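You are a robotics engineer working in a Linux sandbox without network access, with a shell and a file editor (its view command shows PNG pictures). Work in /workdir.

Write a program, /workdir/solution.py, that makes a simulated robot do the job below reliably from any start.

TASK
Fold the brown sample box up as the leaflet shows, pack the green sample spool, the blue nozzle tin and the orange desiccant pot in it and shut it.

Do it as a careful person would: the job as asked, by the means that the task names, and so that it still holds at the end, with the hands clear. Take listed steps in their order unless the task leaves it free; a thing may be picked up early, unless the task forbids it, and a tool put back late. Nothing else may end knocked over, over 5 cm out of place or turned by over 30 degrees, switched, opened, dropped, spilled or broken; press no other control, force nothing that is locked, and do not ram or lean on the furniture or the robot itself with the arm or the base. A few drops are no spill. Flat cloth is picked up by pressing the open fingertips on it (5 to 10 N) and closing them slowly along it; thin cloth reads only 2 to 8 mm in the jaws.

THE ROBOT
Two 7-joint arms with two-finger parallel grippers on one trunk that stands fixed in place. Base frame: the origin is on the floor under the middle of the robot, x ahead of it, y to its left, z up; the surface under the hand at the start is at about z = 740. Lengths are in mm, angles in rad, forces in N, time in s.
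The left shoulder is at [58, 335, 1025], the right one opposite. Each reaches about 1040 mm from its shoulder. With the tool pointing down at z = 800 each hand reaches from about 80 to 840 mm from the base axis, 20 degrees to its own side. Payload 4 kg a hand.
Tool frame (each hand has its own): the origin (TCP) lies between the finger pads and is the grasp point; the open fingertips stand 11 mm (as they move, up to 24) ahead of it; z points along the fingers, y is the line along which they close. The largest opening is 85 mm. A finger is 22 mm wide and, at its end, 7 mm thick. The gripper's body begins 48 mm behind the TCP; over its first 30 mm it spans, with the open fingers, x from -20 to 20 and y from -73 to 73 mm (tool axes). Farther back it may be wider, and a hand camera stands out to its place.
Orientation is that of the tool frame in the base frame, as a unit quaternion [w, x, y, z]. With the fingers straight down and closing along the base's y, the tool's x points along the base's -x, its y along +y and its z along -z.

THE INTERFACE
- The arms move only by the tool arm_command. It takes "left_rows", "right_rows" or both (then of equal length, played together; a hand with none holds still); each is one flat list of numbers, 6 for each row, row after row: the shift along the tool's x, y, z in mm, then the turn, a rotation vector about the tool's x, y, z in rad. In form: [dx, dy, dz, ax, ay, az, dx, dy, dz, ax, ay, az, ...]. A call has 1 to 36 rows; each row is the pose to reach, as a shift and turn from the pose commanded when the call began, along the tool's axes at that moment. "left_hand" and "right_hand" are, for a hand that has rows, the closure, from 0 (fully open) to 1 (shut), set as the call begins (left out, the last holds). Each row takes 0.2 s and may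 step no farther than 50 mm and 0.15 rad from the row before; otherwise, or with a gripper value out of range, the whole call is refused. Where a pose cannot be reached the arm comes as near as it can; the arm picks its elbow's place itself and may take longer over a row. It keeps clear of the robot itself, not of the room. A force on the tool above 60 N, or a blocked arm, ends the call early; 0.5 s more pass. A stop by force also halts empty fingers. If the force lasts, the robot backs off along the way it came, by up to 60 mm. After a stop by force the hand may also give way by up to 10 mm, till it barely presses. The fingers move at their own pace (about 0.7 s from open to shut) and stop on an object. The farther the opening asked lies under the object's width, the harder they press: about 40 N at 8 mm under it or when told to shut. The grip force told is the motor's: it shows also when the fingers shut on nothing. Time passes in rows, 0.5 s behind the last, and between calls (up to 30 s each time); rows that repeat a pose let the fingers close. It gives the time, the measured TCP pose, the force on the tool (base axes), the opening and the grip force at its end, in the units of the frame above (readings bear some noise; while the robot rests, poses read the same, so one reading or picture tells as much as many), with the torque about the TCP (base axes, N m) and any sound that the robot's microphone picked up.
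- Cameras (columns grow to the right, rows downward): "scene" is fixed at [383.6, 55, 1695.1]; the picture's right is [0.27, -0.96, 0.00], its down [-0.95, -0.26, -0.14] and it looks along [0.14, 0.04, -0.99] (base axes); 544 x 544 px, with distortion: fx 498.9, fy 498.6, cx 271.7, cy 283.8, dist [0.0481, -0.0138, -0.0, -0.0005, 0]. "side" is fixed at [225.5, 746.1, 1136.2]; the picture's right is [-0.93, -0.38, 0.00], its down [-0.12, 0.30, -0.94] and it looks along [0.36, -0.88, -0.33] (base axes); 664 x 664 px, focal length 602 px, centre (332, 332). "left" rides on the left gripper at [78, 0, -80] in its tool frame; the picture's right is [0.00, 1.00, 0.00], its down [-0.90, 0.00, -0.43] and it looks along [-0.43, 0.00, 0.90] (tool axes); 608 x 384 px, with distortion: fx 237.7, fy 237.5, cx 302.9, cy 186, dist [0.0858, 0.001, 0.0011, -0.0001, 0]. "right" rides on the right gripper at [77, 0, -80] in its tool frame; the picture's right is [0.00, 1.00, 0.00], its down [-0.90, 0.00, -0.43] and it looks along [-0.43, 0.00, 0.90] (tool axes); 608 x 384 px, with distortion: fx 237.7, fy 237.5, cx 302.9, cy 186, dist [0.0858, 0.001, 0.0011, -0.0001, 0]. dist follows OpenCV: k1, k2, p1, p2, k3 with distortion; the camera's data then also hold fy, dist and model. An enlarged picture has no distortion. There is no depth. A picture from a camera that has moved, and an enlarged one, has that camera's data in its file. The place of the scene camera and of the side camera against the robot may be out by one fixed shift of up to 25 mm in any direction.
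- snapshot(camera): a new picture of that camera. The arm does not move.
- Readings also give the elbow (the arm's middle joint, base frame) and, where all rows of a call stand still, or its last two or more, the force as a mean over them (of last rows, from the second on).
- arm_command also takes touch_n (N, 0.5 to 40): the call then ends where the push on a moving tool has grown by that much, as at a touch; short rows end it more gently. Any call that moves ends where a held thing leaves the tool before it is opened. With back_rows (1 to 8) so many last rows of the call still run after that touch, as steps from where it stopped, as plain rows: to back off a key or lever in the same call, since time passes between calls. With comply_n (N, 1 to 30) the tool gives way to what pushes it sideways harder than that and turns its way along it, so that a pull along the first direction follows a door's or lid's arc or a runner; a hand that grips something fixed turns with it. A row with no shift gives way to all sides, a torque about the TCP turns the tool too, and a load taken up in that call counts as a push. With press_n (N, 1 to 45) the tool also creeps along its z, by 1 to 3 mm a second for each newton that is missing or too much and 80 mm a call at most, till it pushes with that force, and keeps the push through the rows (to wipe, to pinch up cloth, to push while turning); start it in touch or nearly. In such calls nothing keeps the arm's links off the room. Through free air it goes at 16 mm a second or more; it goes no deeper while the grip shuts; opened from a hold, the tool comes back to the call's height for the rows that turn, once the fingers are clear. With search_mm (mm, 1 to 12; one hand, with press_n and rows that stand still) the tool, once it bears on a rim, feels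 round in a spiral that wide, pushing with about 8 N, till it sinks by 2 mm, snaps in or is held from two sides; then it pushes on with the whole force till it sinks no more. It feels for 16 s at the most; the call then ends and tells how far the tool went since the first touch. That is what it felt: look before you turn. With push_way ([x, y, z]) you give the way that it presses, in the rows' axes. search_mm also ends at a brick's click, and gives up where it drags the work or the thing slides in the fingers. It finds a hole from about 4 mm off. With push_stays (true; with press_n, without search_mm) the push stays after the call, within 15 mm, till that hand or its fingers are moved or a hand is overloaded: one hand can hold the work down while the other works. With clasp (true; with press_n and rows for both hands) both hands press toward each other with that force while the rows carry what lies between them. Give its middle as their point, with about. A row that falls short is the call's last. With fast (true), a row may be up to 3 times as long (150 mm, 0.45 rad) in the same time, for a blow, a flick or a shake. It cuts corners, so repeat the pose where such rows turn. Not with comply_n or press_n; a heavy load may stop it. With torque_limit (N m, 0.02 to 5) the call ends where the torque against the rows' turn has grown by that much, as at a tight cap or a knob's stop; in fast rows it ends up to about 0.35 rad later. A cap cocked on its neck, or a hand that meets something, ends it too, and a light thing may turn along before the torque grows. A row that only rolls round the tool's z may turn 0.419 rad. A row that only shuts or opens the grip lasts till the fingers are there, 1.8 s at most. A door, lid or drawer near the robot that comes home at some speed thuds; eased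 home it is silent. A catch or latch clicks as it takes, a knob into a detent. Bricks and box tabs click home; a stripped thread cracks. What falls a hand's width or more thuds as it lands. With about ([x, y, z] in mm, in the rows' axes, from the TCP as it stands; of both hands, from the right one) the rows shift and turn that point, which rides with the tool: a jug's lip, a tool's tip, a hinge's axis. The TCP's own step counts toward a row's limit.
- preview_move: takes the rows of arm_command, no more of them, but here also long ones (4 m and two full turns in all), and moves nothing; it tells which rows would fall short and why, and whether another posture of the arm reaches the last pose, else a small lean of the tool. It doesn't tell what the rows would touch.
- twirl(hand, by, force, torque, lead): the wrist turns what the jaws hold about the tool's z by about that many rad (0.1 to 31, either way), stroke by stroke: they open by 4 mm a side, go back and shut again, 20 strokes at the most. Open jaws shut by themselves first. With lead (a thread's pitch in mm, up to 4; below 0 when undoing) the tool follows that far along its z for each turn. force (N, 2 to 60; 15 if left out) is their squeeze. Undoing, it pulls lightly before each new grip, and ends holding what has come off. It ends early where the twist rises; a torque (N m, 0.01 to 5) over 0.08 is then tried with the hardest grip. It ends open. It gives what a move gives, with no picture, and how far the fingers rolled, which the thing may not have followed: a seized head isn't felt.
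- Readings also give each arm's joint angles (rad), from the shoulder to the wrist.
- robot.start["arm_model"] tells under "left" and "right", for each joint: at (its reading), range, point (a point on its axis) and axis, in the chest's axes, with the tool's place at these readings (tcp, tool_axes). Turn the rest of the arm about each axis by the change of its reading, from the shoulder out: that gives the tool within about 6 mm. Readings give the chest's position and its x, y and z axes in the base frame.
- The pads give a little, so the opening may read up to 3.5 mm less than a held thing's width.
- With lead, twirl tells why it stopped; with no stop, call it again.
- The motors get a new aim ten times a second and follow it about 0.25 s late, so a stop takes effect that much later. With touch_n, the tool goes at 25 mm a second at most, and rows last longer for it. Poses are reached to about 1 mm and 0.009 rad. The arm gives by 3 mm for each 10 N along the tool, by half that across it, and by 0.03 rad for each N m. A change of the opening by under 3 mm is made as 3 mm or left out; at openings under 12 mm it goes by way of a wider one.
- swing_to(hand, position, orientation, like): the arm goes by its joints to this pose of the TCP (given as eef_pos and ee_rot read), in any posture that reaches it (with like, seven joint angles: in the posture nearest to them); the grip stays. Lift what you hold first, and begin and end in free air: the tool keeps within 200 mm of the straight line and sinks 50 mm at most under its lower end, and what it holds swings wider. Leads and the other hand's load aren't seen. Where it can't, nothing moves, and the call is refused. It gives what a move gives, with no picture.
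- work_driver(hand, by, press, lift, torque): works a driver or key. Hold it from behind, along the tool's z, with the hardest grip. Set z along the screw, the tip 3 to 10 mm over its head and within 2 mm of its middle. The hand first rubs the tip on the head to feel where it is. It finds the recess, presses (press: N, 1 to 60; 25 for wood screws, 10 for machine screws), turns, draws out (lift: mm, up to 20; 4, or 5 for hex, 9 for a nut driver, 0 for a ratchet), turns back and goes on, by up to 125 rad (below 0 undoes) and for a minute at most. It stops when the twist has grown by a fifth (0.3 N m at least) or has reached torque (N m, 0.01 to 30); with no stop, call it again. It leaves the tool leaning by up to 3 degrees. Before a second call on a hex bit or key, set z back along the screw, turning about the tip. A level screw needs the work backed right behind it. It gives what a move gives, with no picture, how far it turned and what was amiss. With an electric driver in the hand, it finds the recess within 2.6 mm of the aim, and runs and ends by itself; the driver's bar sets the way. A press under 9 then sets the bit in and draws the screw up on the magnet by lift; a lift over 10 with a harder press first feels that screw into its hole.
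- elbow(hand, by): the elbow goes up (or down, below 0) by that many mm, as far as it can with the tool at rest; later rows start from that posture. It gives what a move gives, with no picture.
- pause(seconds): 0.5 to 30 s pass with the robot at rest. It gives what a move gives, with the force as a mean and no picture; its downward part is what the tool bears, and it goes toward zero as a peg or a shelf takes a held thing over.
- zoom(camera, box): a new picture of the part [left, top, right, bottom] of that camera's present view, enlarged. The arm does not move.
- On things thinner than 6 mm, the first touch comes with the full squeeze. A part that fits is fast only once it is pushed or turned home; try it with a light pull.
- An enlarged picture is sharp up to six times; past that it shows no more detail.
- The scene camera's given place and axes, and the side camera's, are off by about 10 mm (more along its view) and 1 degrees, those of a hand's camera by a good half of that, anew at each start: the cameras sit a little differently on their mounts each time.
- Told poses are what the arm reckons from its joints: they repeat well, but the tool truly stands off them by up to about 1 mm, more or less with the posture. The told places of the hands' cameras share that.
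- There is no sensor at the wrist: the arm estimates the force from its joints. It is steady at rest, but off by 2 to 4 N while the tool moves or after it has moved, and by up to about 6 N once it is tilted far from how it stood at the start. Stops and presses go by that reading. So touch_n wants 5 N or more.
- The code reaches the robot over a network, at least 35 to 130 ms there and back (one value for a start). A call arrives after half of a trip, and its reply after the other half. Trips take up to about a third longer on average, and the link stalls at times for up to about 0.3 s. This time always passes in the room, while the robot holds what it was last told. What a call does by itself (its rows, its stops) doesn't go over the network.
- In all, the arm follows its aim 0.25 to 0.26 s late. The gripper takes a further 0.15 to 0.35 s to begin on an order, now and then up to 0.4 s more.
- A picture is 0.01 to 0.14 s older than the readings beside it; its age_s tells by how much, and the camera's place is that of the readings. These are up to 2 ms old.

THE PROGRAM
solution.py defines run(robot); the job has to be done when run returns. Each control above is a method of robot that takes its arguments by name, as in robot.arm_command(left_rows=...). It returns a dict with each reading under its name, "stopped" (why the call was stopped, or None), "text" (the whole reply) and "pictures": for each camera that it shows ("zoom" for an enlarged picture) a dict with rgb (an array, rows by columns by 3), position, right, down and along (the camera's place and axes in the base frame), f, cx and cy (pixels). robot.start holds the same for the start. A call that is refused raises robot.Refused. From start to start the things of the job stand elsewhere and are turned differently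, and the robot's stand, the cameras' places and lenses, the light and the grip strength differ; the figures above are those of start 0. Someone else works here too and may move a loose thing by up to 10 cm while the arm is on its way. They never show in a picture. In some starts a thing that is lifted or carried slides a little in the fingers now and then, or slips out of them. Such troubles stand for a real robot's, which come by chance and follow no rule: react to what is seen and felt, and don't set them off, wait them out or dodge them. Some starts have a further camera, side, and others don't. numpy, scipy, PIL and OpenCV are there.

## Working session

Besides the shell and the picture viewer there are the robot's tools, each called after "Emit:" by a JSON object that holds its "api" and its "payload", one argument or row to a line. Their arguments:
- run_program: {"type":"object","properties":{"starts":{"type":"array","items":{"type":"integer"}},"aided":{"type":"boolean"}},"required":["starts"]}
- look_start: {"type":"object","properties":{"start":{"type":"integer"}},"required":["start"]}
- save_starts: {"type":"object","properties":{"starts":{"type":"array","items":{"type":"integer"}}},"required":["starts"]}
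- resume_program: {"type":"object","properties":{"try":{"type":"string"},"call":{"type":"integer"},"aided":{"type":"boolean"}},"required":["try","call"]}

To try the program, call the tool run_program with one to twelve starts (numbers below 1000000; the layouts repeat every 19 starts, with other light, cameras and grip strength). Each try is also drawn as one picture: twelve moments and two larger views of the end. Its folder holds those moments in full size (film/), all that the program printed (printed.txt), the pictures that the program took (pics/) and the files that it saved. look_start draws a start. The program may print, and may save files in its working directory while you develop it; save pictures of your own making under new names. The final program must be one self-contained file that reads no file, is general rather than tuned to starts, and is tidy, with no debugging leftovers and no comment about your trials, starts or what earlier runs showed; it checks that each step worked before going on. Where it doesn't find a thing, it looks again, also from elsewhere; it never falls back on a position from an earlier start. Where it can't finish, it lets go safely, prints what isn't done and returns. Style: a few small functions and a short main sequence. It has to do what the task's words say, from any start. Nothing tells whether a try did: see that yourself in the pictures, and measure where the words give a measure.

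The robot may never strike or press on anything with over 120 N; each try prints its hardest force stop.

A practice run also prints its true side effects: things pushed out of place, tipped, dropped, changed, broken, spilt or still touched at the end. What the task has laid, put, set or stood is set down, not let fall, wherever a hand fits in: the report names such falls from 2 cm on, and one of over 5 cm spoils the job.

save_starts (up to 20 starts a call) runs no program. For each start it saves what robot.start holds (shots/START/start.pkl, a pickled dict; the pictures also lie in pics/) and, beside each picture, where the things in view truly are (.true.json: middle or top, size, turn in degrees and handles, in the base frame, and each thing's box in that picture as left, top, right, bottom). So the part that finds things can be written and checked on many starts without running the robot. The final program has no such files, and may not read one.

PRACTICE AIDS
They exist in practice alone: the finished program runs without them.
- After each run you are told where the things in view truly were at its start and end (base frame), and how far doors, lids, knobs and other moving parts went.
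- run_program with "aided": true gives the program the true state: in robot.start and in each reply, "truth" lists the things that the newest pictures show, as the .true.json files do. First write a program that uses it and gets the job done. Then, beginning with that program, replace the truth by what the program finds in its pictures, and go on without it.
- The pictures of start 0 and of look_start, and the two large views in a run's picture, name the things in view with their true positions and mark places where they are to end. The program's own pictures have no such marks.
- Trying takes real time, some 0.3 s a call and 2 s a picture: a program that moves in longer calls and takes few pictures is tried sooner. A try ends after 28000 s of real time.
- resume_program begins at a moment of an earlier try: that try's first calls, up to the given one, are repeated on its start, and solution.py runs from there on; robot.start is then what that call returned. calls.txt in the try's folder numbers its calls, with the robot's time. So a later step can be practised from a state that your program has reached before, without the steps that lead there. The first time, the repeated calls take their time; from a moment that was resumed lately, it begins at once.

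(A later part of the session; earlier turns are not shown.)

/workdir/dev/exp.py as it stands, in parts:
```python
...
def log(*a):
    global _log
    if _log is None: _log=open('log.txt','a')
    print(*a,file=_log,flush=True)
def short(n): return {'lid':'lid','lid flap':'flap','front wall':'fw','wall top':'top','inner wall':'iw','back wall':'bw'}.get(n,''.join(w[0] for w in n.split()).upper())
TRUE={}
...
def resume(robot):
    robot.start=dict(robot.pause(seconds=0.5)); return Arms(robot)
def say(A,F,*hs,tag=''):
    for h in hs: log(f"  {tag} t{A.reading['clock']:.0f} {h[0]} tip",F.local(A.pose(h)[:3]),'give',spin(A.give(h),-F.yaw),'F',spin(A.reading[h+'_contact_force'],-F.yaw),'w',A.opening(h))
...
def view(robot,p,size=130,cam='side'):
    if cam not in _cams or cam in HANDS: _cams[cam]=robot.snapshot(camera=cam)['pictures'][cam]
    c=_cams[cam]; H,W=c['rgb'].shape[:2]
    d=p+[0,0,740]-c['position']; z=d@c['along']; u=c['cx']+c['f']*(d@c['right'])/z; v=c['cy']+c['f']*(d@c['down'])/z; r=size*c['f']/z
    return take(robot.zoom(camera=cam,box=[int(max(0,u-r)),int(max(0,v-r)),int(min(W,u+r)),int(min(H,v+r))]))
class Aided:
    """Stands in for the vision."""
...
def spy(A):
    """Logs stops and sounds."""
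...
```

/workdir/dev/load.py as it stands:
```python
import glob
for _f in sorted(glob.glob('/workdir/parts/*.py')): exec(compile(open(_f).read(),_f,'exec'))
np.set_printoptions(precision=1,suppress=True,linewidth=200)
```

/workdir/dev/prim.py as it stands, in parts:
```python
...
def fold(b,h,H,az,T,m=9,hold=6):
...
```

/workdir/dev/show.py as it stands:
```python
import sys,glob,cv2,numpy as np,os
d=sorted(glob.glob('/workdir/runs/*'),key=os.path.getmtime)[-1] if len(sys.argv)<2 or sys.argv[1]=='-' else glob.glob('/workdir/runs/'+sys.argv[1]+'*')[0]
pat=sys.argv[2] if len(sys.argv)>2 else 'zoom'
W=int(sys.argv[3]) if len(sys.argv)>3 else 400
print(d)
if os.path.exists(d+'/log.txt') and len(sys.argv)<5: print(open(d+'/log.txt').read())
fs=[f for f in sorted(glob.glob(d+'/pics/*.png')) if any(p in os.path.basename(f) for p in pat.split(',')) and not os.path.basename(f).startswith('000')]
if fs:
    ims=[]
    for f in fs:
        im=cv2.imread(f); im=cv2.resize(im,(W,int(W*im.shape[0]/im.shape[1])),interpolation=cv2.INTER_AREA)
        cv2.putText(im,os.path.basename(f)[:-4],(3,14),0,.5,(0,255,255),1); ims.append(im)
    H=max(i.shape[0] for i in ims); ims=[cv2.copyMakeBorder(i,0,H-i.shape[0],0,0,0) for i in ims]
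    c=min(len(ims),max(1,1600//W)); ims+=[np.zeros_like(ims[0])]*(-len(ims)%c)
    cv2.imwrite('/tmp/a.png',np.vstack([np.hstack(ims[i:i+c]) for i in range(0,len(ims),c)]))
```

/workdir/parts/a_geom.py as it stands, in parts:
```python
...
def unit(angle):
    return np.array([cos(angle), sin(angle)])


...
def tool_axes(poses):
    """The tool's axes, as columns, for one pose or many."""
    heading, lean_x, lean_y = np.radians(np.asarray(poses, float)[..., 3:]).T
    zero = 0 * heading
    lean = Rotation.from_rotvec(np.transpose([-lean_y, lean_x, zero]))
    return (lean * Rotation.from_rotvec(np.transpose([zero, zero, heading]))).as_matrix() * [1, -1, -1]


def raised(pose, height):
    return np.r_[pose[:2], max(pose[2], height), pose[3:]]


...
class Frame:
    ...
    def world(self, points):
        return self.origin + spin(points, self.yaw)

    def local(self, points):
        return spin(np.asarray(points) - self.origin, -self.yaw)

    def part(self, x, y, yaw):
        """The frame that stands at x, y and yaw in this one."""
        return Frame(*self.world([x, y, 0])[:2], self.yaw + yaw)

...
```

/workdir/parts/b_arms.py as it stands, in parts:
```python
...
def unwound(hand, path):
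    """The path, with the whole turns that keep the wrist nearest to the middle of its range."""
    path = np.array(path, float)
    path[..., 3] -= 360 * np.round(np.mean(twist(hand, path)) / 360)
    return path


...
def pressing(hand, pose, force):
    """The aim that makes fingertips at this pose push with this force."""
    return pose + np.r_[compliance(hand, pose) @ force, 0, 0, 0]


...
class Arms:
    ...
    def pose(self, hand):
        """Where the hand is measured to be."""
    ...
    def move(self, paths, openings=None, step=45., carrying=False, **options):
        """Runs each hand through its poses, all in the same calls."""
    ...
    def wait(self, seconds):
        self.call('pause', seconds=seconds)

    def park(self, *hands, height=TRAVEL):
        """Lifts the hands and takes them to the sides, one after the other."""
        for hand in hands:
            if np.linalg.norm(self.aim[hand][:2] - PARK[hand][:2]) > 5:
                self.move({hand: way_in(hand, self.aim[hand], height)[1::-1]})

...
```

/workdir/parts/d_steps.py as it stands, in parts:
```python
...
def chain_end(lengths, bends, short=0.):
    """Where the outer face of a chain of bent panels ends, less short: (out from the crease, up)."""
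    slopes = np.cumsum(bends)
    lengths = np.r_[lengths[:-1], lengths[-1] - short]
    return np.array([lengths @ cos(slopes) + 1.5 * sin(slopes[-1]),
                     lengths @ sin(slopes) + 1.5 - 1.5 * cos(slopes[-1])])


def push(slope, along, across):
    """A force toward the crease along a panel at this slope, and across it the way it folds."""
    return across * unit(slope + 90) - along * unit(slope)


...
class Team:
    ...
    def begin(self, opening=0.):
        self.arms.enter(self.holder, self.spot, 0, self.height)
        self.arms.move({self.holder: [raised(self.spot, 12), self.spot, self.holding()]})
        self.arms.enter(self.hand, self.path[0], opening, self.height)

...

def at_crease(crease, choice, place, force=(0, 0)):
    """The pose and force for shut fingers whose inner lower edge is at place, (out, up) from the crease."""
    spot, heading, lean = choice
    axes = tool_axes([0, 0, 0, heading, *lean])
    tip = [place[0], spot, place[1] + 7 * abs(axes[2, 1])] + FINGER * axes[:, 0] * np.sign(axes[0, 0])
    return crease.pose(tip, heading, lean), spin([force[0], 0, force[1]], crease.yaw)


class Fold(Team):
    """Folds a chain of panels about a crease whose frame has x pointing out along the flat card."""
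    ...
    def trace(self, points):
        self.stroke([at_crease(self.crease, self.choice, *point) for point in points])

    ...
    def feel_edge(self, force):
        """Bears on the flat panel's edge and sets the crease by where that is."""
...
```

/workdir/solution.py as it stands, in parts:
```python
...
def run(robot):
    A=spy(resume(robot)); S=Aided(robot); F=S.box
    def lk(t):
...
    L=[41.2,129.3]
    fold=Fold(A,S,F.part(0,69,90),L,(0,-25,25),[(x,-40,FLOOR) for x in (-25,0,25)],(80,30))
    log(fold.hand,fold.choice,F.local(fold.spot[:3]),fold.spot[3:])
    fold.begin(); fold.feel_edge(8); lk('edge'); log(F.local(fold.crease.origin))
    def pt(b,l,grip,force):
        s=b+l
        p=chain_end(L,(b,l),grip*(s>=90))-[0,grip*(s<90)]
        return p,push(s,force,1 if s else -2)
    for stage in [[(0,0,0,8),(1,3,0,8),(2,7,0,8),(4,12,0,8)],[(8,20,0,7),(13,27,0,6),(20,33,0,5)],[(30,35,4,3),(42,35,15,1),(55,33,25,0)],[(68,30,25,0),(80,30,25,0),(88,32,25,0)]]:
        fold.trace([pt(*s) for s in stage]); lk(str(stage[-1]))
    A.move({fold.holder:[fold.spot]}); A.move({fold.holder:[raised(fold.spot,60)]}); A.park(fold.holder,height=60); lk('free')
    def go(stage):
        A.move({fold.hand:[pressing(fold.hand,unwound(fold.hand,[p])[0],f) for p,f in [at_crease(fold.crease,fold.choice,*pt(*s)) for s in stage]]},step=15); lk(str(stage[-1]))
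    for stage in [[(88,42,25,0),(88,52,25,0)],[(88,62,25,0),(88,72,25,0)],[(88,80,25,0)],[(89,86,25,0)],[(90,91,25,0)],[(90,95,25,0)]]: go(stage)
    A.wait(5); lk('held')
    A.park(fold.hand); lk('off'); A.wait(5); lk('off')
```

```bash
cd /workdir && python dev/show.py - zoom 320 | grep -v ' r tip'; tail -2 $(ls -dt runs/* | head -1)/calls.txt
```

```text
/workdir/runs/051_start10
 BOX [462.0, -95.0, 742.0] 6.0 0 fw=89 iw=89 LLW=101 LS=89 flap=101 RFE=90 top=90
left (25, 0, (0, 0)) [-25.  -40.    4.4] [-84.    1.   -9.9]
  edge t506 l tip [-25.5 250.   -0.2] give [-0.4  4.6  1.3] F [2.1 7.9 4.7] w 0.0
     [462.0, -95.0, 741.0] 6.0 0 {'bw': 0.0, 'lid': -0.0, 'flap': 101.6, 'LLW': 101.2, 'RLW': 100.1, 'LBE': 80.9}
[-0.  68.5  0. ]
  (4, 12, 0, 8) t508 l tip [-25.3 244.7  39.1] give [-0.7  4.9  0.3] F [-0.1  5.3  1.8] w 0.0
     [462.0, -95.0, 741.0] 6.0 0 {'bw': 7.0, 'lid': 8.5, 'flap': 101.6, 'LLW': 101.2, 'RLW': 100.1, 'LBE': 80.9}
  (20, 33, 0, 5) t509 l tip [-25.4 195.3 117.8] give [-0.   0.6  1.2] F [ 2.3 -0.2  2.1] w 0.0
     [462.0, -95.0, 741.0] 6.0 0 {'bw': 0.2, 'lid': 7.0, 'flap': 101.3, 'LLW': 101.2, 'LBE': 80.9}
  (55, 33, 25, 0) t511 l tip [-25.3 109.5 139.9] give [-0.3  1.2  0.3] F [1.1 1.1 0.5] w 0.0
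     [462.0, -95.0, 741.0] 6.0 0 {'bw': 0.2, 'lid': 7.0, 'LLW': 101.2, 'LBE': 80.9, 'RBE': 82.9}
  (88, 32, 25, 0) t512 l tip [-25.   30.  134.7] give [0.1 0.6 1.1] F [-0.1  0.1 -0.3] w 0.0
     [462.0, -95.0, 741.0] 6.0 0 {'bw': 0.2, 'lid': 7.1, 'LLW': 101.2, 'LBE': 80.9, 'RBE': 82.9}
  free t517 l tip [-24.8  30.3 134.8] give [0.4 0.8 1.2] F [-0.6 -1.1 -0.3] w 0.0
     [462.0, -95.0, 741.0] 6.0 0 {'bw': 0.2, 'lid': 7.1, 'LLW': 101.2, 'LBE': 80.9, 'RBE': 82.9}
  (88, 52, 25, 0) t518 l tip [-25.1   2.  111.1] give [0.  0.4 0.6] F [ 2.5 -1.2  0.4] w 0.0
     [462.0, -95.0, 741.0] 6.0 0 {'bw': 0.2, 'lid': 7.1, 'LLW': 101.2, 'LBE': 80.9, 'RBE': 82.9}
  (88, 72, 25, 0) t520 l tip [-24.9 -15.9  80.4] give [0.3 0.8 1.2] F [-0.6 -0.5  1. ] w 0.0
     [462.0, -95.0, 741.0] 6.0 0 {'bw': 0.2, 'lid': 7.1, 'LLW': 101.2, 'LBE': 80.9, 'RBE': 82.9}
  (88, 80, 25, 0) t521 l tip [-24.1 -20.6  66.4] give [1.1 0.2 1.2] F [ 0.7 -1.1  0.9] w 0.0
     [462.0, -95.0, 741.0] 6.0 0 {'bw': 0.2, 'lid': 7.1, 'LLW': 101.2, 'LBE': 80.9, 'RBE': 82.9}
  (89, 86, 25, 0) t522 l tip [-24.7 -23.1  53.8] give [0.4 0.3 1.2] F [ 1.5 -0.3  0.2] w 0.0
     [462.0, -95.0, 741.0] 6.0 0 {'bw': 0.2, 'lid': 7.1, 'LLW': 101.2, 'LBE': 80.9, 'RBE': 82.9}
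  (90, 91, 25, 0) t524 l tip [-24.8 -24.1  43. ] give [0.4 0.4 1.3] F [ 1.3 -0.3  1.1] w 0.0
     [462.0, -95.0, 741.0] 6.0 0 {'bw': 0.2, 'lid': 7.1, 'LLW': 101.2, 'LBE': 80.9, 'RBE': 82.9}
  (90, 95, 25, 0) t524 l tip [-24.6 -24.2  34.7] give [0.5 0.  0.3] F [0.8 0.8 1.7] w 0.0
     [462.0, -95.0, 741.0] 6.0 0 {'bw': 0.2, 'lid': 7.1, 'LLW': 101.2, 'LBE': 80.9, 'RBE': 82.9}
  held t530 l tip [-24.6 -24.3  35.2] give [ 0.5 -0.1  0.8] F [0.7 0.8 1.7] w 0.0
     [462.0, -95.0, 741.0] 6.0 0 {'bw': 0.2, 'lid': 7.1, 'LLW': 101.2, 'LBE': 80.9, 'RBE': 82.9}
  off t534 l tip [-60.3 504.9 171. ] give [-0.7  0.9  1. ] F [-0.4 -0.3  1.2] w 0.0
     [462.0, -95.0, 741.0] 6.0 0 {'lid': 7.1, 'flap': 101.3, 'LLW': 101.2}
  off t540 l tip [-60.2 504.  170.1] give [-0.6  0.   0.1] F [-0.3  0.   1.1] w 0.0
     [462.0, -95.0, 741.0] 6.0 0 {'lid': 7.1, 'flap': 101.3, 'LLW': 101.2}

249 539.5 s pause
250 539.6 s zoom
```

View /tmp/a.png

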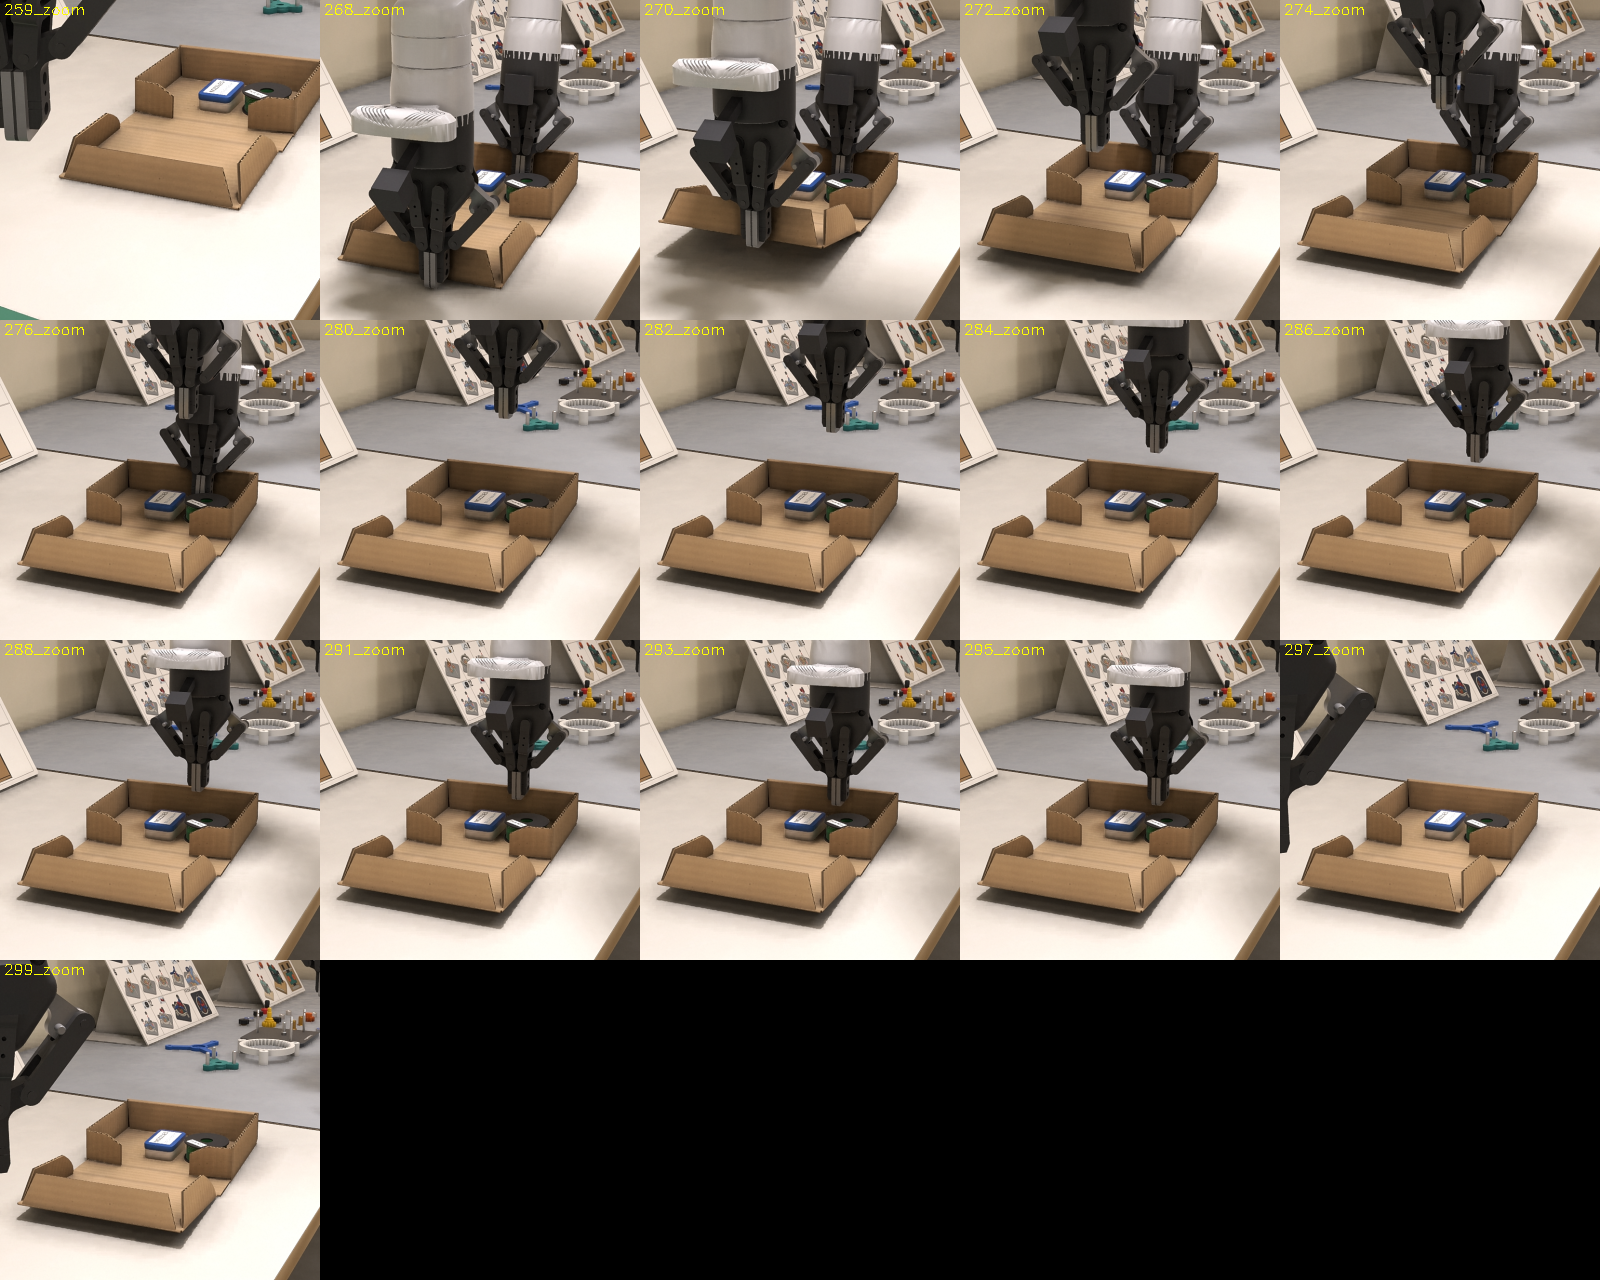

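```bash
cd /workdir && python - <<'EOF'
s=open('solution.py').read()
s=s.replace("fold.begin(); fold.feel_edge(8); lk('edge'); log(F.local(fold.crease.origin))","fold.begin(); fold.trace([((180,10),),((180,1),)])")
i=s.index("    for stage in [[(0,0,0,8)"); j=s.index("\n",i)
s=s[:i]+"    for stage in [[(0,7,16,0),(0,7,16,7),(3,10,16,7),(6,15,16,7)],[(10,20,16,6),(15,26,16,5),(22,30,16,4)],[(32,32,18,3),(44,32,22,1),(56,32,25,0)],[(68,30,25,0),(80,30,25,0),(88,32,25,0)]]:"+s[j:]
open('solution.py','w').write(s)
EOF
```

```text
(no output)
```

Emit:
{"api": "resume_program", "payload": {
  "try": "051_start10",
  "call": 250,
  "aided": true
}}

```text
start 10: the program ran to its end; ended at 583 s after 37 calls; force stops 0; side effects: none; picture: runs/052_start10/film.png
truly, at the start (base frame, mm): brown sample box middle [417.0, 4.0, 741.0], turned -88.0 degrees; green sample spool middle [490.0, 235.0, 752.0], turned 70.0 degrees; brown sample box inside top [419.0, 4.0, 743.0], turned -88.0 degrees; blue nozzle tin middle [339.0, -200.0, 750.0], turned 106.0 degrees; orange desiccant pot middle [449.0, -205.0, 754.0], turned -25.0 degrees; brown sample box left back ear middle [502.0, 119.0, 741.0], turned to 0.0 degrees (shut 90.0, open 0.0); brown sample box left lid wing middle [590.0, 112.0, 741.0], turned to 0.0 degrees (shut 90.0, open 0.0); brown sample box left side middle [413.0, 116.0, 741.0], turned to 0.0 degrees (shut 90.0, open 0.0); brown sample box right back ear middle [510.0, -105.0, 741.0], turned to 0.0 degrees (shut 90.0, open 0.0); brown sample box back wall middle [507.0, 7.0, 741.0], turned to -0.0 degrees (shut 90.0, open 0.0); brown sample box lid middle [591.0, 10.0, 741.0], turned to -0.0 degrees (shut 90.0, open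 0.0); brown sample box right side middle [421.0, -108.0, 741.0], turned to 0.0 degrees (shut 90.0, open 0.0); brown sample box right lid wing middle [597.0, -92.0, 741.0], turned to 0.0 degrees (shut 90.0, open 0.0); brown sample box lid flap middle [671.0, 13.0, 741.0], turned to 0.0 degrees (shut 90.0, open 0.0); brown sample box right front ear middle [329.0, -111.0, 741.0], turned to -0.0 degrees (shut 90.0, open 0.0); brown sample box left front ear middle [322.0, 113.0, 741.0], turned to -0.0 degrees (shut 90.0, open 0.0)
truly, at the end (base frame, mm): brown sample box middle [462.0, -95.0, 741.0], turned 6.0 degrees; green sample spool middle [414.0, -89.0, 755.0], turned 156.0 degrees; brown sample box inside top [461.0, -94.0, 743.0], turned 6.0 degrees; blue nozzle tin middle [469.0, -85.0, 753.0], turned -85.0 degrees; orange desiccant pot middle [314.0, -369.0, 754.0], turned -168.0 degrees; yellow cloth middle [512.0, 529.0, 758.0], its own corners [[441.0, 600.0, 743.0], [511.0, 522.0, 743.0], [637.0, 484.0, 743.0], [444.0, 516.0, 743.0]], 25% lying open; brown sample box wall top middle [469.0, -161.0, 783.0], turned to 89.7 degrees (shut 90.0, open 0.0); brown sample box front wall middle [469.0, -164.0, 762.0], turned to 89.3 degrees (shut 90.0, open 0.0); brown sample box inner wall middle [468.0, -157.0, 762.0], turned to 89.3 degrees (shut 90.0, open 0.0); brown sample box lid flap middle [440.0, 109.0, 826.0], turned to 101.2 degrees (shut 90.0, open 0.0); planet carrier middle [569.0, -546.0, 758.0], turned -81.0 degrees; brown sample box left side middle [370.0, -105.0, 762.0], turned to 89.2 degrees (shut 90.0, open 0.0); brown sample box right front ear middle [534.0, -154.0, 762.0], turned to 89.5 degrees (shut 90.0, open 0.0); ring gear middle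 [529.0, -672.0, 754.0], turned -108.0 degrees; brown sample box left lid wing middle [362.0, 53.0, 793.0], turned to 101.2 degrees (shut 90.0, open 0.0); brown sample box lid middle [445.0, 67.0, 779.0], turned to 29.6 degrees (shut 90.0, open 0.0)
truly, parts that move: brown sample box left back ear turns from 90 (shut) to 0 (open) degrees: 0 at the start, 0 to 81 on the way, 81 at the end; brown sample box left lid wing turns from 90 (shut) to 0 (open) degrees: 0 at the start, 0 to 101.3 on the way, 101.2 at the end; brown sample box left side turns from 90 (shut) to 0 (open) degrees: 0 at the start, 0 to 89.3 on the way, 89.2 at the end; brown sample box right back ear turns from 90 (shut) to 0 (open) degrees: 0 at the start, 0 to 82.9 on the way, 82.9 at the end; brown sample box back wall turns from 90 (shut) to 0 (open) degrees: -0 at the start, -0 to 24.2 on the way, 3.7 at the end; brown sample box lid turns from 90 (shut) to 0 (open) degrees: -0 at the start, -0 to 70.7 on the way, 29.6 at the end; brown sample box right side turns from 90 (shut) to 0 (open) degrees: 0 at the start, 0 to 91.7 on the way, 90.3 at the end; brown sample box right lid wing turns from 90 (shut) to 0 (open) degrees: 0 at the start, 0 to 100.1 on the way, 100.1 at the end
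```

```bash
cd /workdir && python dev/show.py - zoom 320 | grep -v ' r tip'; tail -2 $(ls -dt runs/* | head -1)/calls.txt
```

```text
/workdir/runs/052_start10
 BOX [462.0, -95.0, 741.0] 6.0 0 fw=89 iw=89 LLW=101 LS=89 lid=7 flap=101 RFE=90 top=90
left (25, 0, (0, 0)) [-25.  -40.    4.4] [-84.    1.   -9.9]
  (6, 15, 16, 7) t551 l tip [-23.9 240.1  35.4] give [0.9 2.6 0.7] F [2.1 3.4 3.6] w 0.0
     [462.0, -95.0, 741.0] 6.0 0 {'bw': 3.7, 'lid': 18.1, 'flap': 101.3, 'LLW': 101.2, 'RLW': 100.1, 'LBE': 80.9}
  (22, 30, 16, 4) t552 l tip [-24.4 197.6 101.6] give [0.9 0.8 0.6] F [-0.7  0.6  2.4] w 0.0
     [462.0, -95.0, 741.0] 6.0 0 {'bw': 18.3, 'lid': 34.3, 'flap': 101.3, 'LLW': 101.2, 'RLW': 100.1, 'LBE': 80.9}
  (56, 32, 25, 0) t554 l tip [-23.3 108.5 140.5] give [1.7 0.3 0.5] F [0.7 0.9 0. ] w 0.0
     [462.0, -95.0, 741.0] 6.0 0 {'bw': 24.2, 'lid': 70.7, 'flap': 101.3, 'LLW': 101.2, 'RLW': 100.1, 'LBE': 81.0}
  (88, 32, 25, 0) t555 l tip [-22.9  30.  134.4] give [2.2 0.1 0.8] F [ 0.7 -0.1  1.5] w 0.0
     [462.0, -95.0, 741.0] 6.0 0 {'bw': 3.7, 'lid': 29.6, 'LLW': 101.2, 'LBE': 81.0, 'RBE': 82.9}
  free t560 l tip [-22.8  30.1 134.1] give [2.3 0.2 0.5] F [-0.2 -0.8  0.6] w 0.0
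     [462.0, -95.0, 741.0] 6.0 0 {'bw': 3.7, 'lid': 29.6, 'LLW': 101.2, 'LBE': 81.0, 'RBE': 82.9}
  (88, 52, 25, 0) t562 l tip [-23.2   2.1 110.6] give [2.  0.  0.1] F [ 0.9 -0.8  1.7] w 0.0
     [462.0, -95.0, 741.0] 6.0 0 {'bw': 3.7, 'lid': 29.6, 'LLW': 101.2, 'LBE': 81.0, 'RBE': 82.9}
  (88, 72, 25, 0) t564 l tip [-22.8 -15.7  79.3] give [2.3 0.5 0.1] F [ 1.7 -0.3  0.9] w 0.0
     [462.0, -95.0, 741.0] 6.0 0 {'bw': 3.7, 'lid': 29.6, 'LLW': 101.2, 'LBE': 81.0, 'RBE': 82.9}
  (88, 80, 25, 0) t565 l tip [-21.6 -19.9  65.6] give [3.5 0.3 0.4] F [ 1.  -0.9  0.4] w 0.0
     [462.0, -95.0, 741.0] 6.0 0 {'bw': 3.7, 'lid': 29.6, 'LLW': 101.2, 'LBE': 81.0, 'RBE': 82.9}
  (89, 86, 25, 0) t566 l tip [-21.7 -22.8  53.7] give [3.4 0.1 1.1] F [-0.3 -0.1  1.6] w 0.0
     [462.0, -95.0, 741.0] 6.0 0 {'bw': 3.7, 'lid': 29.6, 'LLW': 101.2, 'LBE': 81.0, 'RBE': 82.9}
  (90, 91, 25, 0) t566 l tip [-22.8 -23.5  42.7] give [2.4 0.5 1. ] F [ 1.1 -0.6  1.1] w 0.0
     [462.0, -95.0, 741.0] 6.0 0 {'bw': 3.7, 'lid': 29.6, 'LLW': 101.2, 'LBE': 81.0, 'RBE': 82.9}
  (90, 95, 25, 0) t568 l tip [-22.2 -23.8  35.4] give [ 2.9 -0.1  1. ] F [1.4 0.3 0.6] w 0.0
     [462.0, -95.0, 741.0] 6.0 0 {'bw': 3.7, 'lid': 29.6, 'LLW': 101.2, 'LBE': 81.0, 'RBE': 82.9}
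  held t573 l tip [-22.2 -23.7  35.3] give [ 2.9 -0.   0.9] F [1.4 0.4 0.6] w 0.0
     [462.0, -95.0, 741.0] 6.0 0 {'bw': 3.7, 'lid': 29.6, 'LLW': 101.2, 'LBE': 81.0, 'RBE': 82.9}
  off t577 l tip [-59.8 503.9 171.1] give [-0.2 -0.1  1.1] F [ 1.8 -1.1  2.2] w 0.0
     [462.0, -95.0, 741.0] 6.0 0 {'lid': 29.6, 'flap': 101.2, 'LLW': 101.2}
  off t583 l tip [-59.6 503.6 170.9] give [ 0.  -0.4  0.9] F [ 1.7 -1.   2.2] w 0.0
     [462.0, -95.0, 741.0] 6.0 0 {'lid': 29.6, 'flap': 101.2, 'LLW': 101.2}

286 582.7 s pause
287 582.8 s zoom
```

View /tmp/a.png

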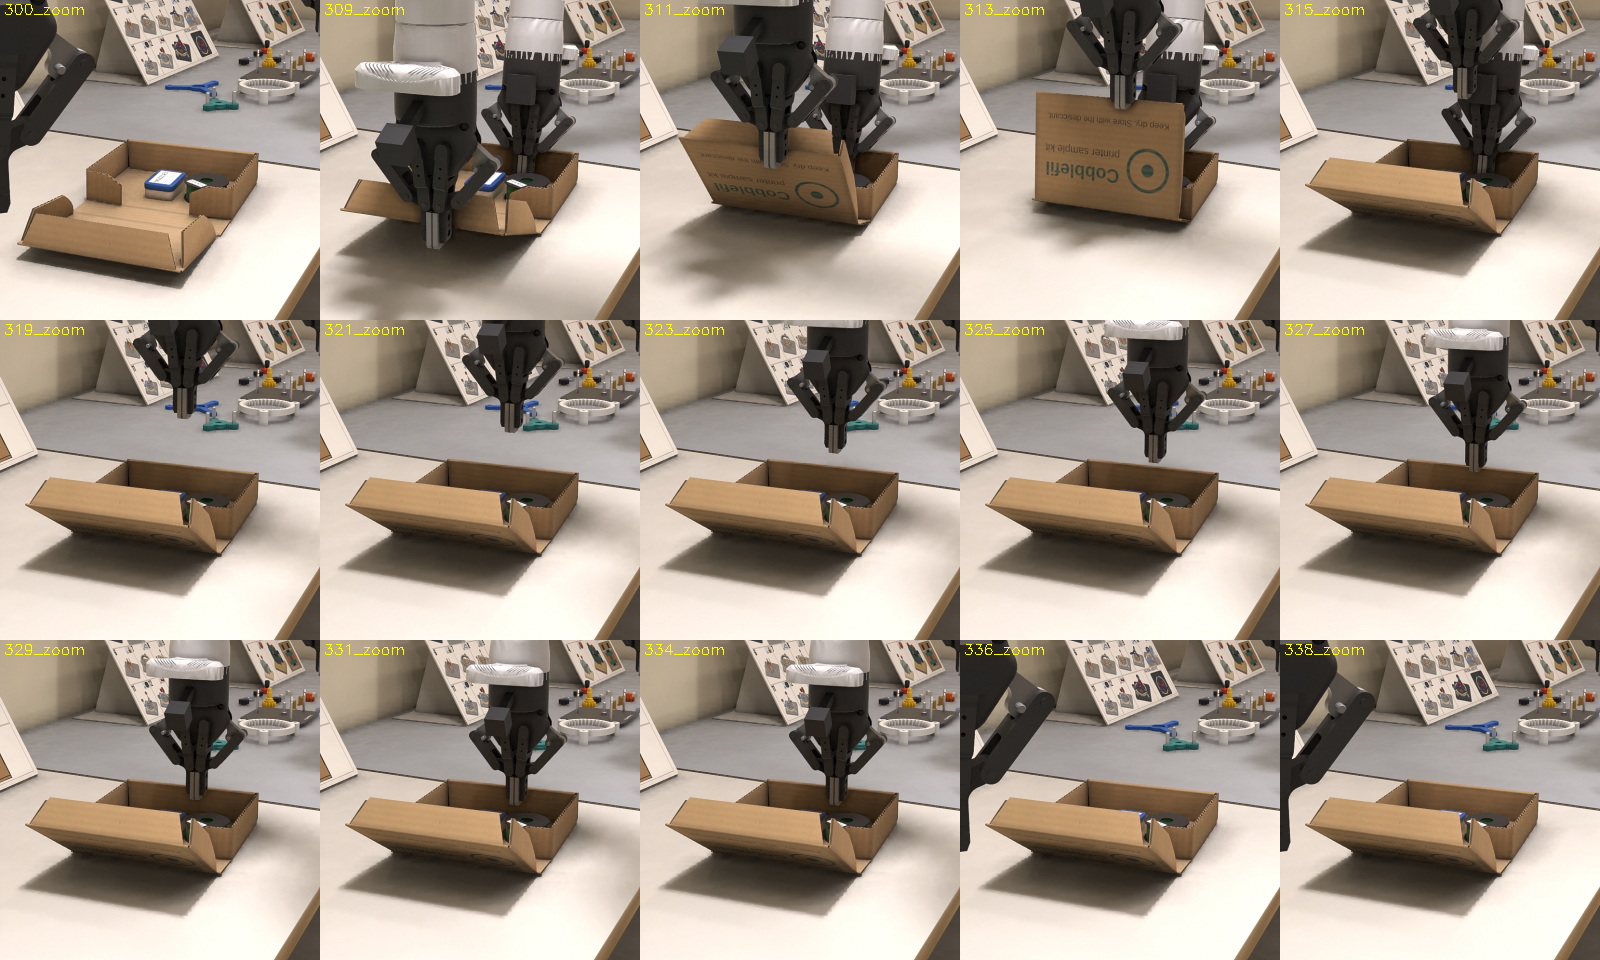

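```bash
cd /workdir
python - <<'EOF'
p='parts/d_steps.py'; s=open(p).read()
s=s.replace('''def at_crease(crease, choice, place, force=(0, 0)):''','''def at_crease(crease, choice, place, force=(0, 0), tilt=0.):''')
s=s.replace('''    spot, heading, lean = choice
    axes = tool_axes([0, 0, 0, heading, *lean])
    tip =''','''    spot, heading, lean = choice[0], choice[1], np.add(choice[2], [tilt, 0])
    axes = tool_axes([0, 0, 0, heading, *lean])
    tip =''')
open(p,'w').write(s)
EOF
cat > solution.py <<'EOF'
import sys; sys.path.insert(0,'/workdir/dev')
from exp import *
def run(robot):
    A=spy(resume(robot)); S=Aided(robot); F=S.box
    def lk(t):
        say(A,F,*HANDS,tag=t); new=view(robot,F.world([0,70,60]),190); b=TRUE['brown sample box']
        log('    ',b['centre'],b['yaw'],b['tilt'],{short(n):new[n]['now'] for n in ('back wall','lid','lid flap','left lid wing','right lid wing','left back ear','right back ear') if n in new})
    L=[41.2,129.3]
    fold=Fold(A,S,F.part(0,69,90),L,(0,-25,25),[(x,-67,43) for x in (-25,0,25)],(80,30))
    fold.spot=unwound(fold.holder,[F.pose([0,-68,45],-90,(0,-20))])[0]; fold.choice=(0,0,(0,0))
    log(fold.hand,fold.choice,F.local(fold.spot[:3]),fold.spot[3:])
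    fold.begin(); fold.trace([((180,10),),((180,1),)])
    def face(b,l,force,tilt): return chain_end(L,(b,l))-16*unit(90-tilt),push(b+l,force,1),tilt
    def edge(b,l,d,tilt,force=1): return chain_end([41.2,d],(b,l)),push(b+l,0,force),tilt
    def wall(b,tilt,force=3): return chain_end([35],[b]),push(b,0,force),tilt
    for stage in [[face(0,7,0,0),face(0,7,7,0),face(3,10,7,0),face(5,17,7,0),face(10,22,6,5),face(15,28,5,15),face(19,35,3,28)],
        [edge(21,46,108,35),edge(23,60,100,38)],[edge(26,55,70,38),edge(30,45,35,38)],[edge(33,35,5,38)],[wall(50,36),wall(65,32)],[wall(78,28),wall(90,25,6)]]:
        fold.trace(stage); lk(str(stage[-1][0]))
    A.wait(3)
    fold.trace([edge(90,30,10,22),edge(90,42,35,15),edge(90,55,55,8)]); lk('55')
    A.move({fold.holder:[fold.spot]}); A.move({fold.holder:[raised(fold.spot,60)]}); A.park(fold.holder,height=60); lk('free')
    def go(stage):
        A.move({fold.hand:[pressing(fold.hand,unwound(fold.hand,[p])[0],f) for p,f in [at_crease(fold.crease,fold.choice,*s) for s in stage]]},step=15); lk(str(stage[-1][0]))
    for stage in [[edge(90,68,75,0)],[edge(90,77,90,0)],[edge(90,84,100,0)],[edge(90,90,105,0,3)],[edge(90,90,105,0,12)]]: go(stage)
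    A.wait(5); lk('held')
    A.park(fold.hand); lk('off'); A.wait(5); lk('off')
EOF
```

```text
(no output)
```

Emit:
{"api": "resume_program", "payload": {
  "try": "051_start10",
  "call": 250,
  "aided": true
}}

```text
start 10: the program ran to its end; ended at 589 s after 42 calls; force stops 0; side effects: none; picture: runs/053_start10/film.png
truly, at the start (base frame, mm): brown sample box middle [417.0, 4.0, 741.0], turned -88.0 degrees; green sample spool middle [490.0, 235.0, 752.0], turned 70.0 degrees; brown sample box inside top [419.0, 4.0, 743.0], turned -88.0 degrees; blue nozzle tin middle [339.0, -200.0, 750.0], turned 106.0 degrees; orange desiccant pot middle [449.0, -205.0, 754.0], turned -25.0 degrees; brown sample box left back ear middle [502.0, 119.0, 741.0], turned to 0.0 degrees (shut 90.0, open 0.0); brown sample box left lid wing middle [590.0, 112.0, 741.0], turned to 0.0 degrees (shut 90.0, open 0.0); brown sample box left side middle [413.0, 116.0, 741.0], turned to 0.0 degrees (shut 90.0, open 0.0); brown sample box right back ear middle [510.0, -105.0, 741.0], turned to 0.0 degrees (shut 90.0, open 0.0); brown sample box back wall middle [507.0, 7.0, 741.0], turned to -0.0 degrees (shut 90.0, open 0.0); brown sample box lid middle [591.0, 10.0, 741.0], turned to -0.0 degrees (shut 90.0, open 0.0); brown sample box right side middle [421.0, -108.0, 741.0], turned to 0.0 degrees (shut 90.0, open 0.0); brown sample box right lid wing middle [597.0, -92.0, 741.0], turned to 0.0 degrees (shut 90.0, open 0.0); brown sample box lid flap middle [671.0, 13.0, 741.0], turned to 0.0 degrees (shut 90.0, open 0.0); brown sample box right front ear middle [329.0, -111.0, 741.0], turned to -0.0 degrees (shut 90.0, open 0.0); brown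 sample box left front ear middle [322.0, 113.0, 741.0], turned to -0.0 degrees (shut 90.0, open 0.0)
truly, at the end (base frame, mm): brown sample box middle [468.0, -133.0, 741.0], turned 3.0 degrees; green sample spool middle [427.0, -129.0, 755.0], turned 163.0 degrees; brown sample box inside top [468.0, -131.0, 743.0], turned 3.0 degrees; orange desiccant pot middle [314.0, -369.0, 754.0], turned -168.0 degrees; yellow cloth middle [512.0, 529.0, 758.0], its own corners [[441.0, 600.0, 743.0], [511.0, 522.0, 743.0], [637.0, 484.0, 743.0], [444.0, 516.0, 743.0]], 25% lying open; brown sample box wall top middle [472.0, -199.0, 783.0], turned to 75.5 degrees (shut 90.0, open 0.0); brown sample box front wall middle [472.0, -202.0, 762.0], turned to 89.5 degrees (shut 90.0, open 0.0); brown sample box inner wall middle [472.0, -195.0, 764.0], turned to 103.2 degrees (shut 90.0, open 0.0); brown sample box lid flap middle [470.0, -156.0, 777.0], turned to 100.6 degrees (shut 90.0, open 0.0); brown sample box left side middle [376.0, -138.0, 762.0], turned to 87.5 degrees (shut 90.0, open 0.0); planet carrier middle [569.0, -546.0, 758.0], turned -81.0 degrees; brown sample box left lid wing middle [388.0, -103.0, 768.0], turned to 124.9 degrees (shut 90.0, open 0.0); brown sample box left back ear middle [377.0, -95.0, 762.0], turned to 172.0 degrees (shut 90.0, open 0.0); brown sample box lid middle [466.0, -93.0, 779.0], turned to 132.0 degrees (shut 90.0, open 0.0); ring gear middle [529.0, -672.0, 754.0], turned -108.0 degrees; brown sample box right side middle [561.0, -128.0, 762.0], turned to 87.5 degrees (shut 90.0, open 0.0)
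truly, parts that move: brown sample box left back ear turns from 90 (shut) to 0 (open) degrees: 0 at the start, 0 to 172 on the way, 172 at the end; brown sample box left lid wing turns from 90 (shut) to 0 (open) degrees: 0 at the start, 0 to 124.9 on the way, 124.9 at the end; brown sample box left side turns from 90 (shut) to 0 (open) degrees: 0 at the start, 0 to 89.3 on the way, 87.5 at the end; brown sample box right back ear turns from 90 (shut) to 0 (open) degrees: 0 at the start, 0 to 172.1 on the way, 172.1 at the end; brown sample box back wall turns from 90 (shut) to 0 (open) degrees: -0 at the start, -0 to 35.1 on the way, 35.1 at the end; brown sample box lid turns from 90 (shut) to 0 (open) degrees: -0 at the start, -0 to 132.1 on the way, 132 at the end; brown sample box right side turns from 90 (shut) to 0 (open) degrees: 0 at the start, 0 to 90.9 on the way, 87.5 at the end; brown sample box right lid wing turns from 90 (shut) to 0 (open) degrees: 0 at the start, 0 to 124.7 on the way, 124.7 at the end
```

```bash
cd /workdir && python dev/show.py - zoom 320 | grep -v ' r tip'; tail -2 $(ls -dt runs/* | head -1)/calls.txt
```

```text
/workdir/runs/053_start10
 BOX [462.0, -95.0, 741.0] 6.0 0 fw=89 iw=89 LLW=101 LS=89 lid=7 flap=101 RFE=90 top=90
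left (0, 0, (0, 0)) [  0. -68.  45.] [-84.    2.1 -19.9]
  [108.7 104.5] t553 l tip [  1.8 185.9  99.7] give [2.  0.1 1.1] F [-0.1  0.8  0.7] w 0.0
     [462.0, -95.0, 744.0] 6.0 2 {'bw': 17.3, 'lid': 33.6, 'flap': 101.3, 'LLW': 101.2, 'RLW': 100.1, 'LBE': 80.9}
  [ 51.6 116.7] t554 l tip [  2.4 129.  111.4] give [2.3 0.4 1.4] F [-0.1 -0.1  0.5] w 0.0
     [462.0, -95.0, 742.0] 6.0 1 {'bw': 19.0, 'lid': 64.1, 'flap': 101.3, 'LLW': 101.2, 'RLW': 100.1, 'RBE': 83.1}
  [46.2 55.5] t556 l tip [  1.8 125.3  49.2] give [1.7 2.1 0.3] F [-0.1  1.2  3.1] w 0.0
     [462.0, -95.0, 741.0] 6.0 0 {'bw': 14.4, 'lid': 68.0, 'flap': 101.3, 'LLW': 101.2, 'RLW': 100.1, 'LBE': 80.9, 'RBE': 82.9}
  [37.8 28. ] t557 l tip [  1.9 117.1  22.5] give [1.8 2.3 1. ] F [-0.1  0.7  4.3] w 0.0
     [462.0, -95.0, 741.0] 6.0 0 {'bw': 7.0, 'lid': 89.4, 'flap': 101.3, 'LLW': 101.1, 'RLW': 100.1, 'LBE': 80.9, 'RBE': 82.8}
  [16.2 32.6] t558 l tip [ 3.3 97.1 28.1] give [2.9 4.6 0.5] F [0.4 6.  4.4] w 0.0
     [462.0, -97.0, 741.0] 5.0 0 {'bw': 19.8, 'lid': 117.0, 'flap': 101.3, 'LLW': 114.9, 'RLW': 112.5, 'LBE': 150.1, 'RBE': 154.0}
  [ 1.5 36.5] t559 l tip [ 2.7 78.9 33.8] give [2.4 2.8 1.3] F [0.7 3.4 4.2] w 0.0
     [462.0, -97.0, 741.0] 5.0 0 {'bw': 19.7, 'lid': 129.8, 'flap': 101.3, 'LLW': 114.1, 'RLW': 112.1, 'LBE': 164.0, 'RBE': 166.8}
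  55 t564 l tip [ 2.1 36.  73.7] give [2.2 0.7 0.2] F [1.9 0.7 2. ] w 0.0
     [462.0, -97.0, 741.0] 5.0 0 {'bw': 15.1, 'lid': 128.1, 'flap': 101.3, 'LLW': 110.3, 'RLW': 109.5, 'LBE': 161.6, 'RBE': 164.0}
  free t569 l tip [ 2.6 35.  74.8] give [ 2.7 -0.3  1.3] F [1.8 0.6 1.1] w 0.0
     [462.0, -97.0, 741.0] 5.0 0 {'bw': 13.8, 'lid': 128.6, 'flap': 101.3, 'LLW': 110.2, 'RLW': 109.4, 'LBE': 161.4, 'RBE': 163.8}
  [-69.   72.2] t570 l tip [ 2.8 10.7 73.6] give [ 2.9 -0.2  2. ] F [0.4 0.3 4.5] w 0.0
     [464.0, -118.0, 741.0] 4.0 0 {'bw': 16.2, 'lid': 129.4, 'flap': 101.3, 'LLW': 110.0, 'RLW': 109.2, 'LBE': 163.6, 'RBE': 165.9}
  [-87.4  64.4] t571 l tip [ 2.8 -7.4 65.7] give [ 3.  -0.1  1.9] F [ 1.2 -0.1  5.5] w 0.0
     [465.0, -126.0, 741.0] 3.0 0 {'bw': 24.6, 'lid': 129.5, 'flap': 101.3, 'LLW': 110.0, 'RLW': 109.2, 'LBE': 168.6, 'RBE': 170.7}
  [-99.3  54.6] t572 l tip [  3.2 -18.6  57.8] give [3.3 0.6 3.9] F [0.8 0.1 6.4] w 0.0
     [467.0, -129.0, 741.0] 3.0 0 {'bw': 32.1, 'lid': 129.4, 'flap': 101.3, 'LLW': 110.0, 'RLW': 109.4, 'LBE': 172.0, 'RBE': 172.0}
  [-105.    44.2] t573 l tip [  4.7 -24.7  55.1] give [ 5.2 -0.4 13.1] F [-0.1  3.9 19.9] w 0.0
     [468.0, -133.0, 741.0] 3.0 0 {'bw': 33.5, 'lid': 129.7, 'flap': 101.3, 'LLW': 115.0, 'RLW': 115.4, 'RBE': 172.0}
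  [-105.    44.2] t574 l tip [  4.7 -25.4  53.8] give [ 6.7 -3.2 18.3] F [ 1.   2.1 26.1] w 0.0
     [468.0, -133.0, 741.0] 3.0 0 {'bw': 34.1, 'lid': 129.9, 'flap': 100.9, 'LLW': 117.3, 'RLW': 117.3, 'RBE': 172.0}
  held t580 l tip [  4.4 -27.4  48.9] give [ 6.4 -5.1 13.4] F [ 3.2 -3.7 18.4] w 0.0
     [468.0, -133.0, 741.0] 3.0 0 {'bw': 35.1, 'lid': 132.1, 'flap': 100.6, 'LLW': 124.7, 'RLW': 124.7, 'RBE': 172.1}
  off t583 l tip [-59.8 504.  171. ] give [-0.2  0.   1. ] F [ 1.3 -0.1  0.3] w 0.0
     [468.0, -133.0, 741.0] 3.0 0 {'lid': 132.0, 'flap': 100.6, 'LLW': 124.9, 'LBE': 172.0}
  off t589 l tip [-59.3 503.6 170.9] give [ 0.4 -0.4  0.9] F [1.2 0.1 0.4] w 0.0
     [468.0, -133.0, 741.0] 3.0 0 {'lid': 132.0, 'flap': 100.6, 'LLW': 124.9, 'LBE': 172.0}

291 589.1 s pause
292 589.2 s zoom
```

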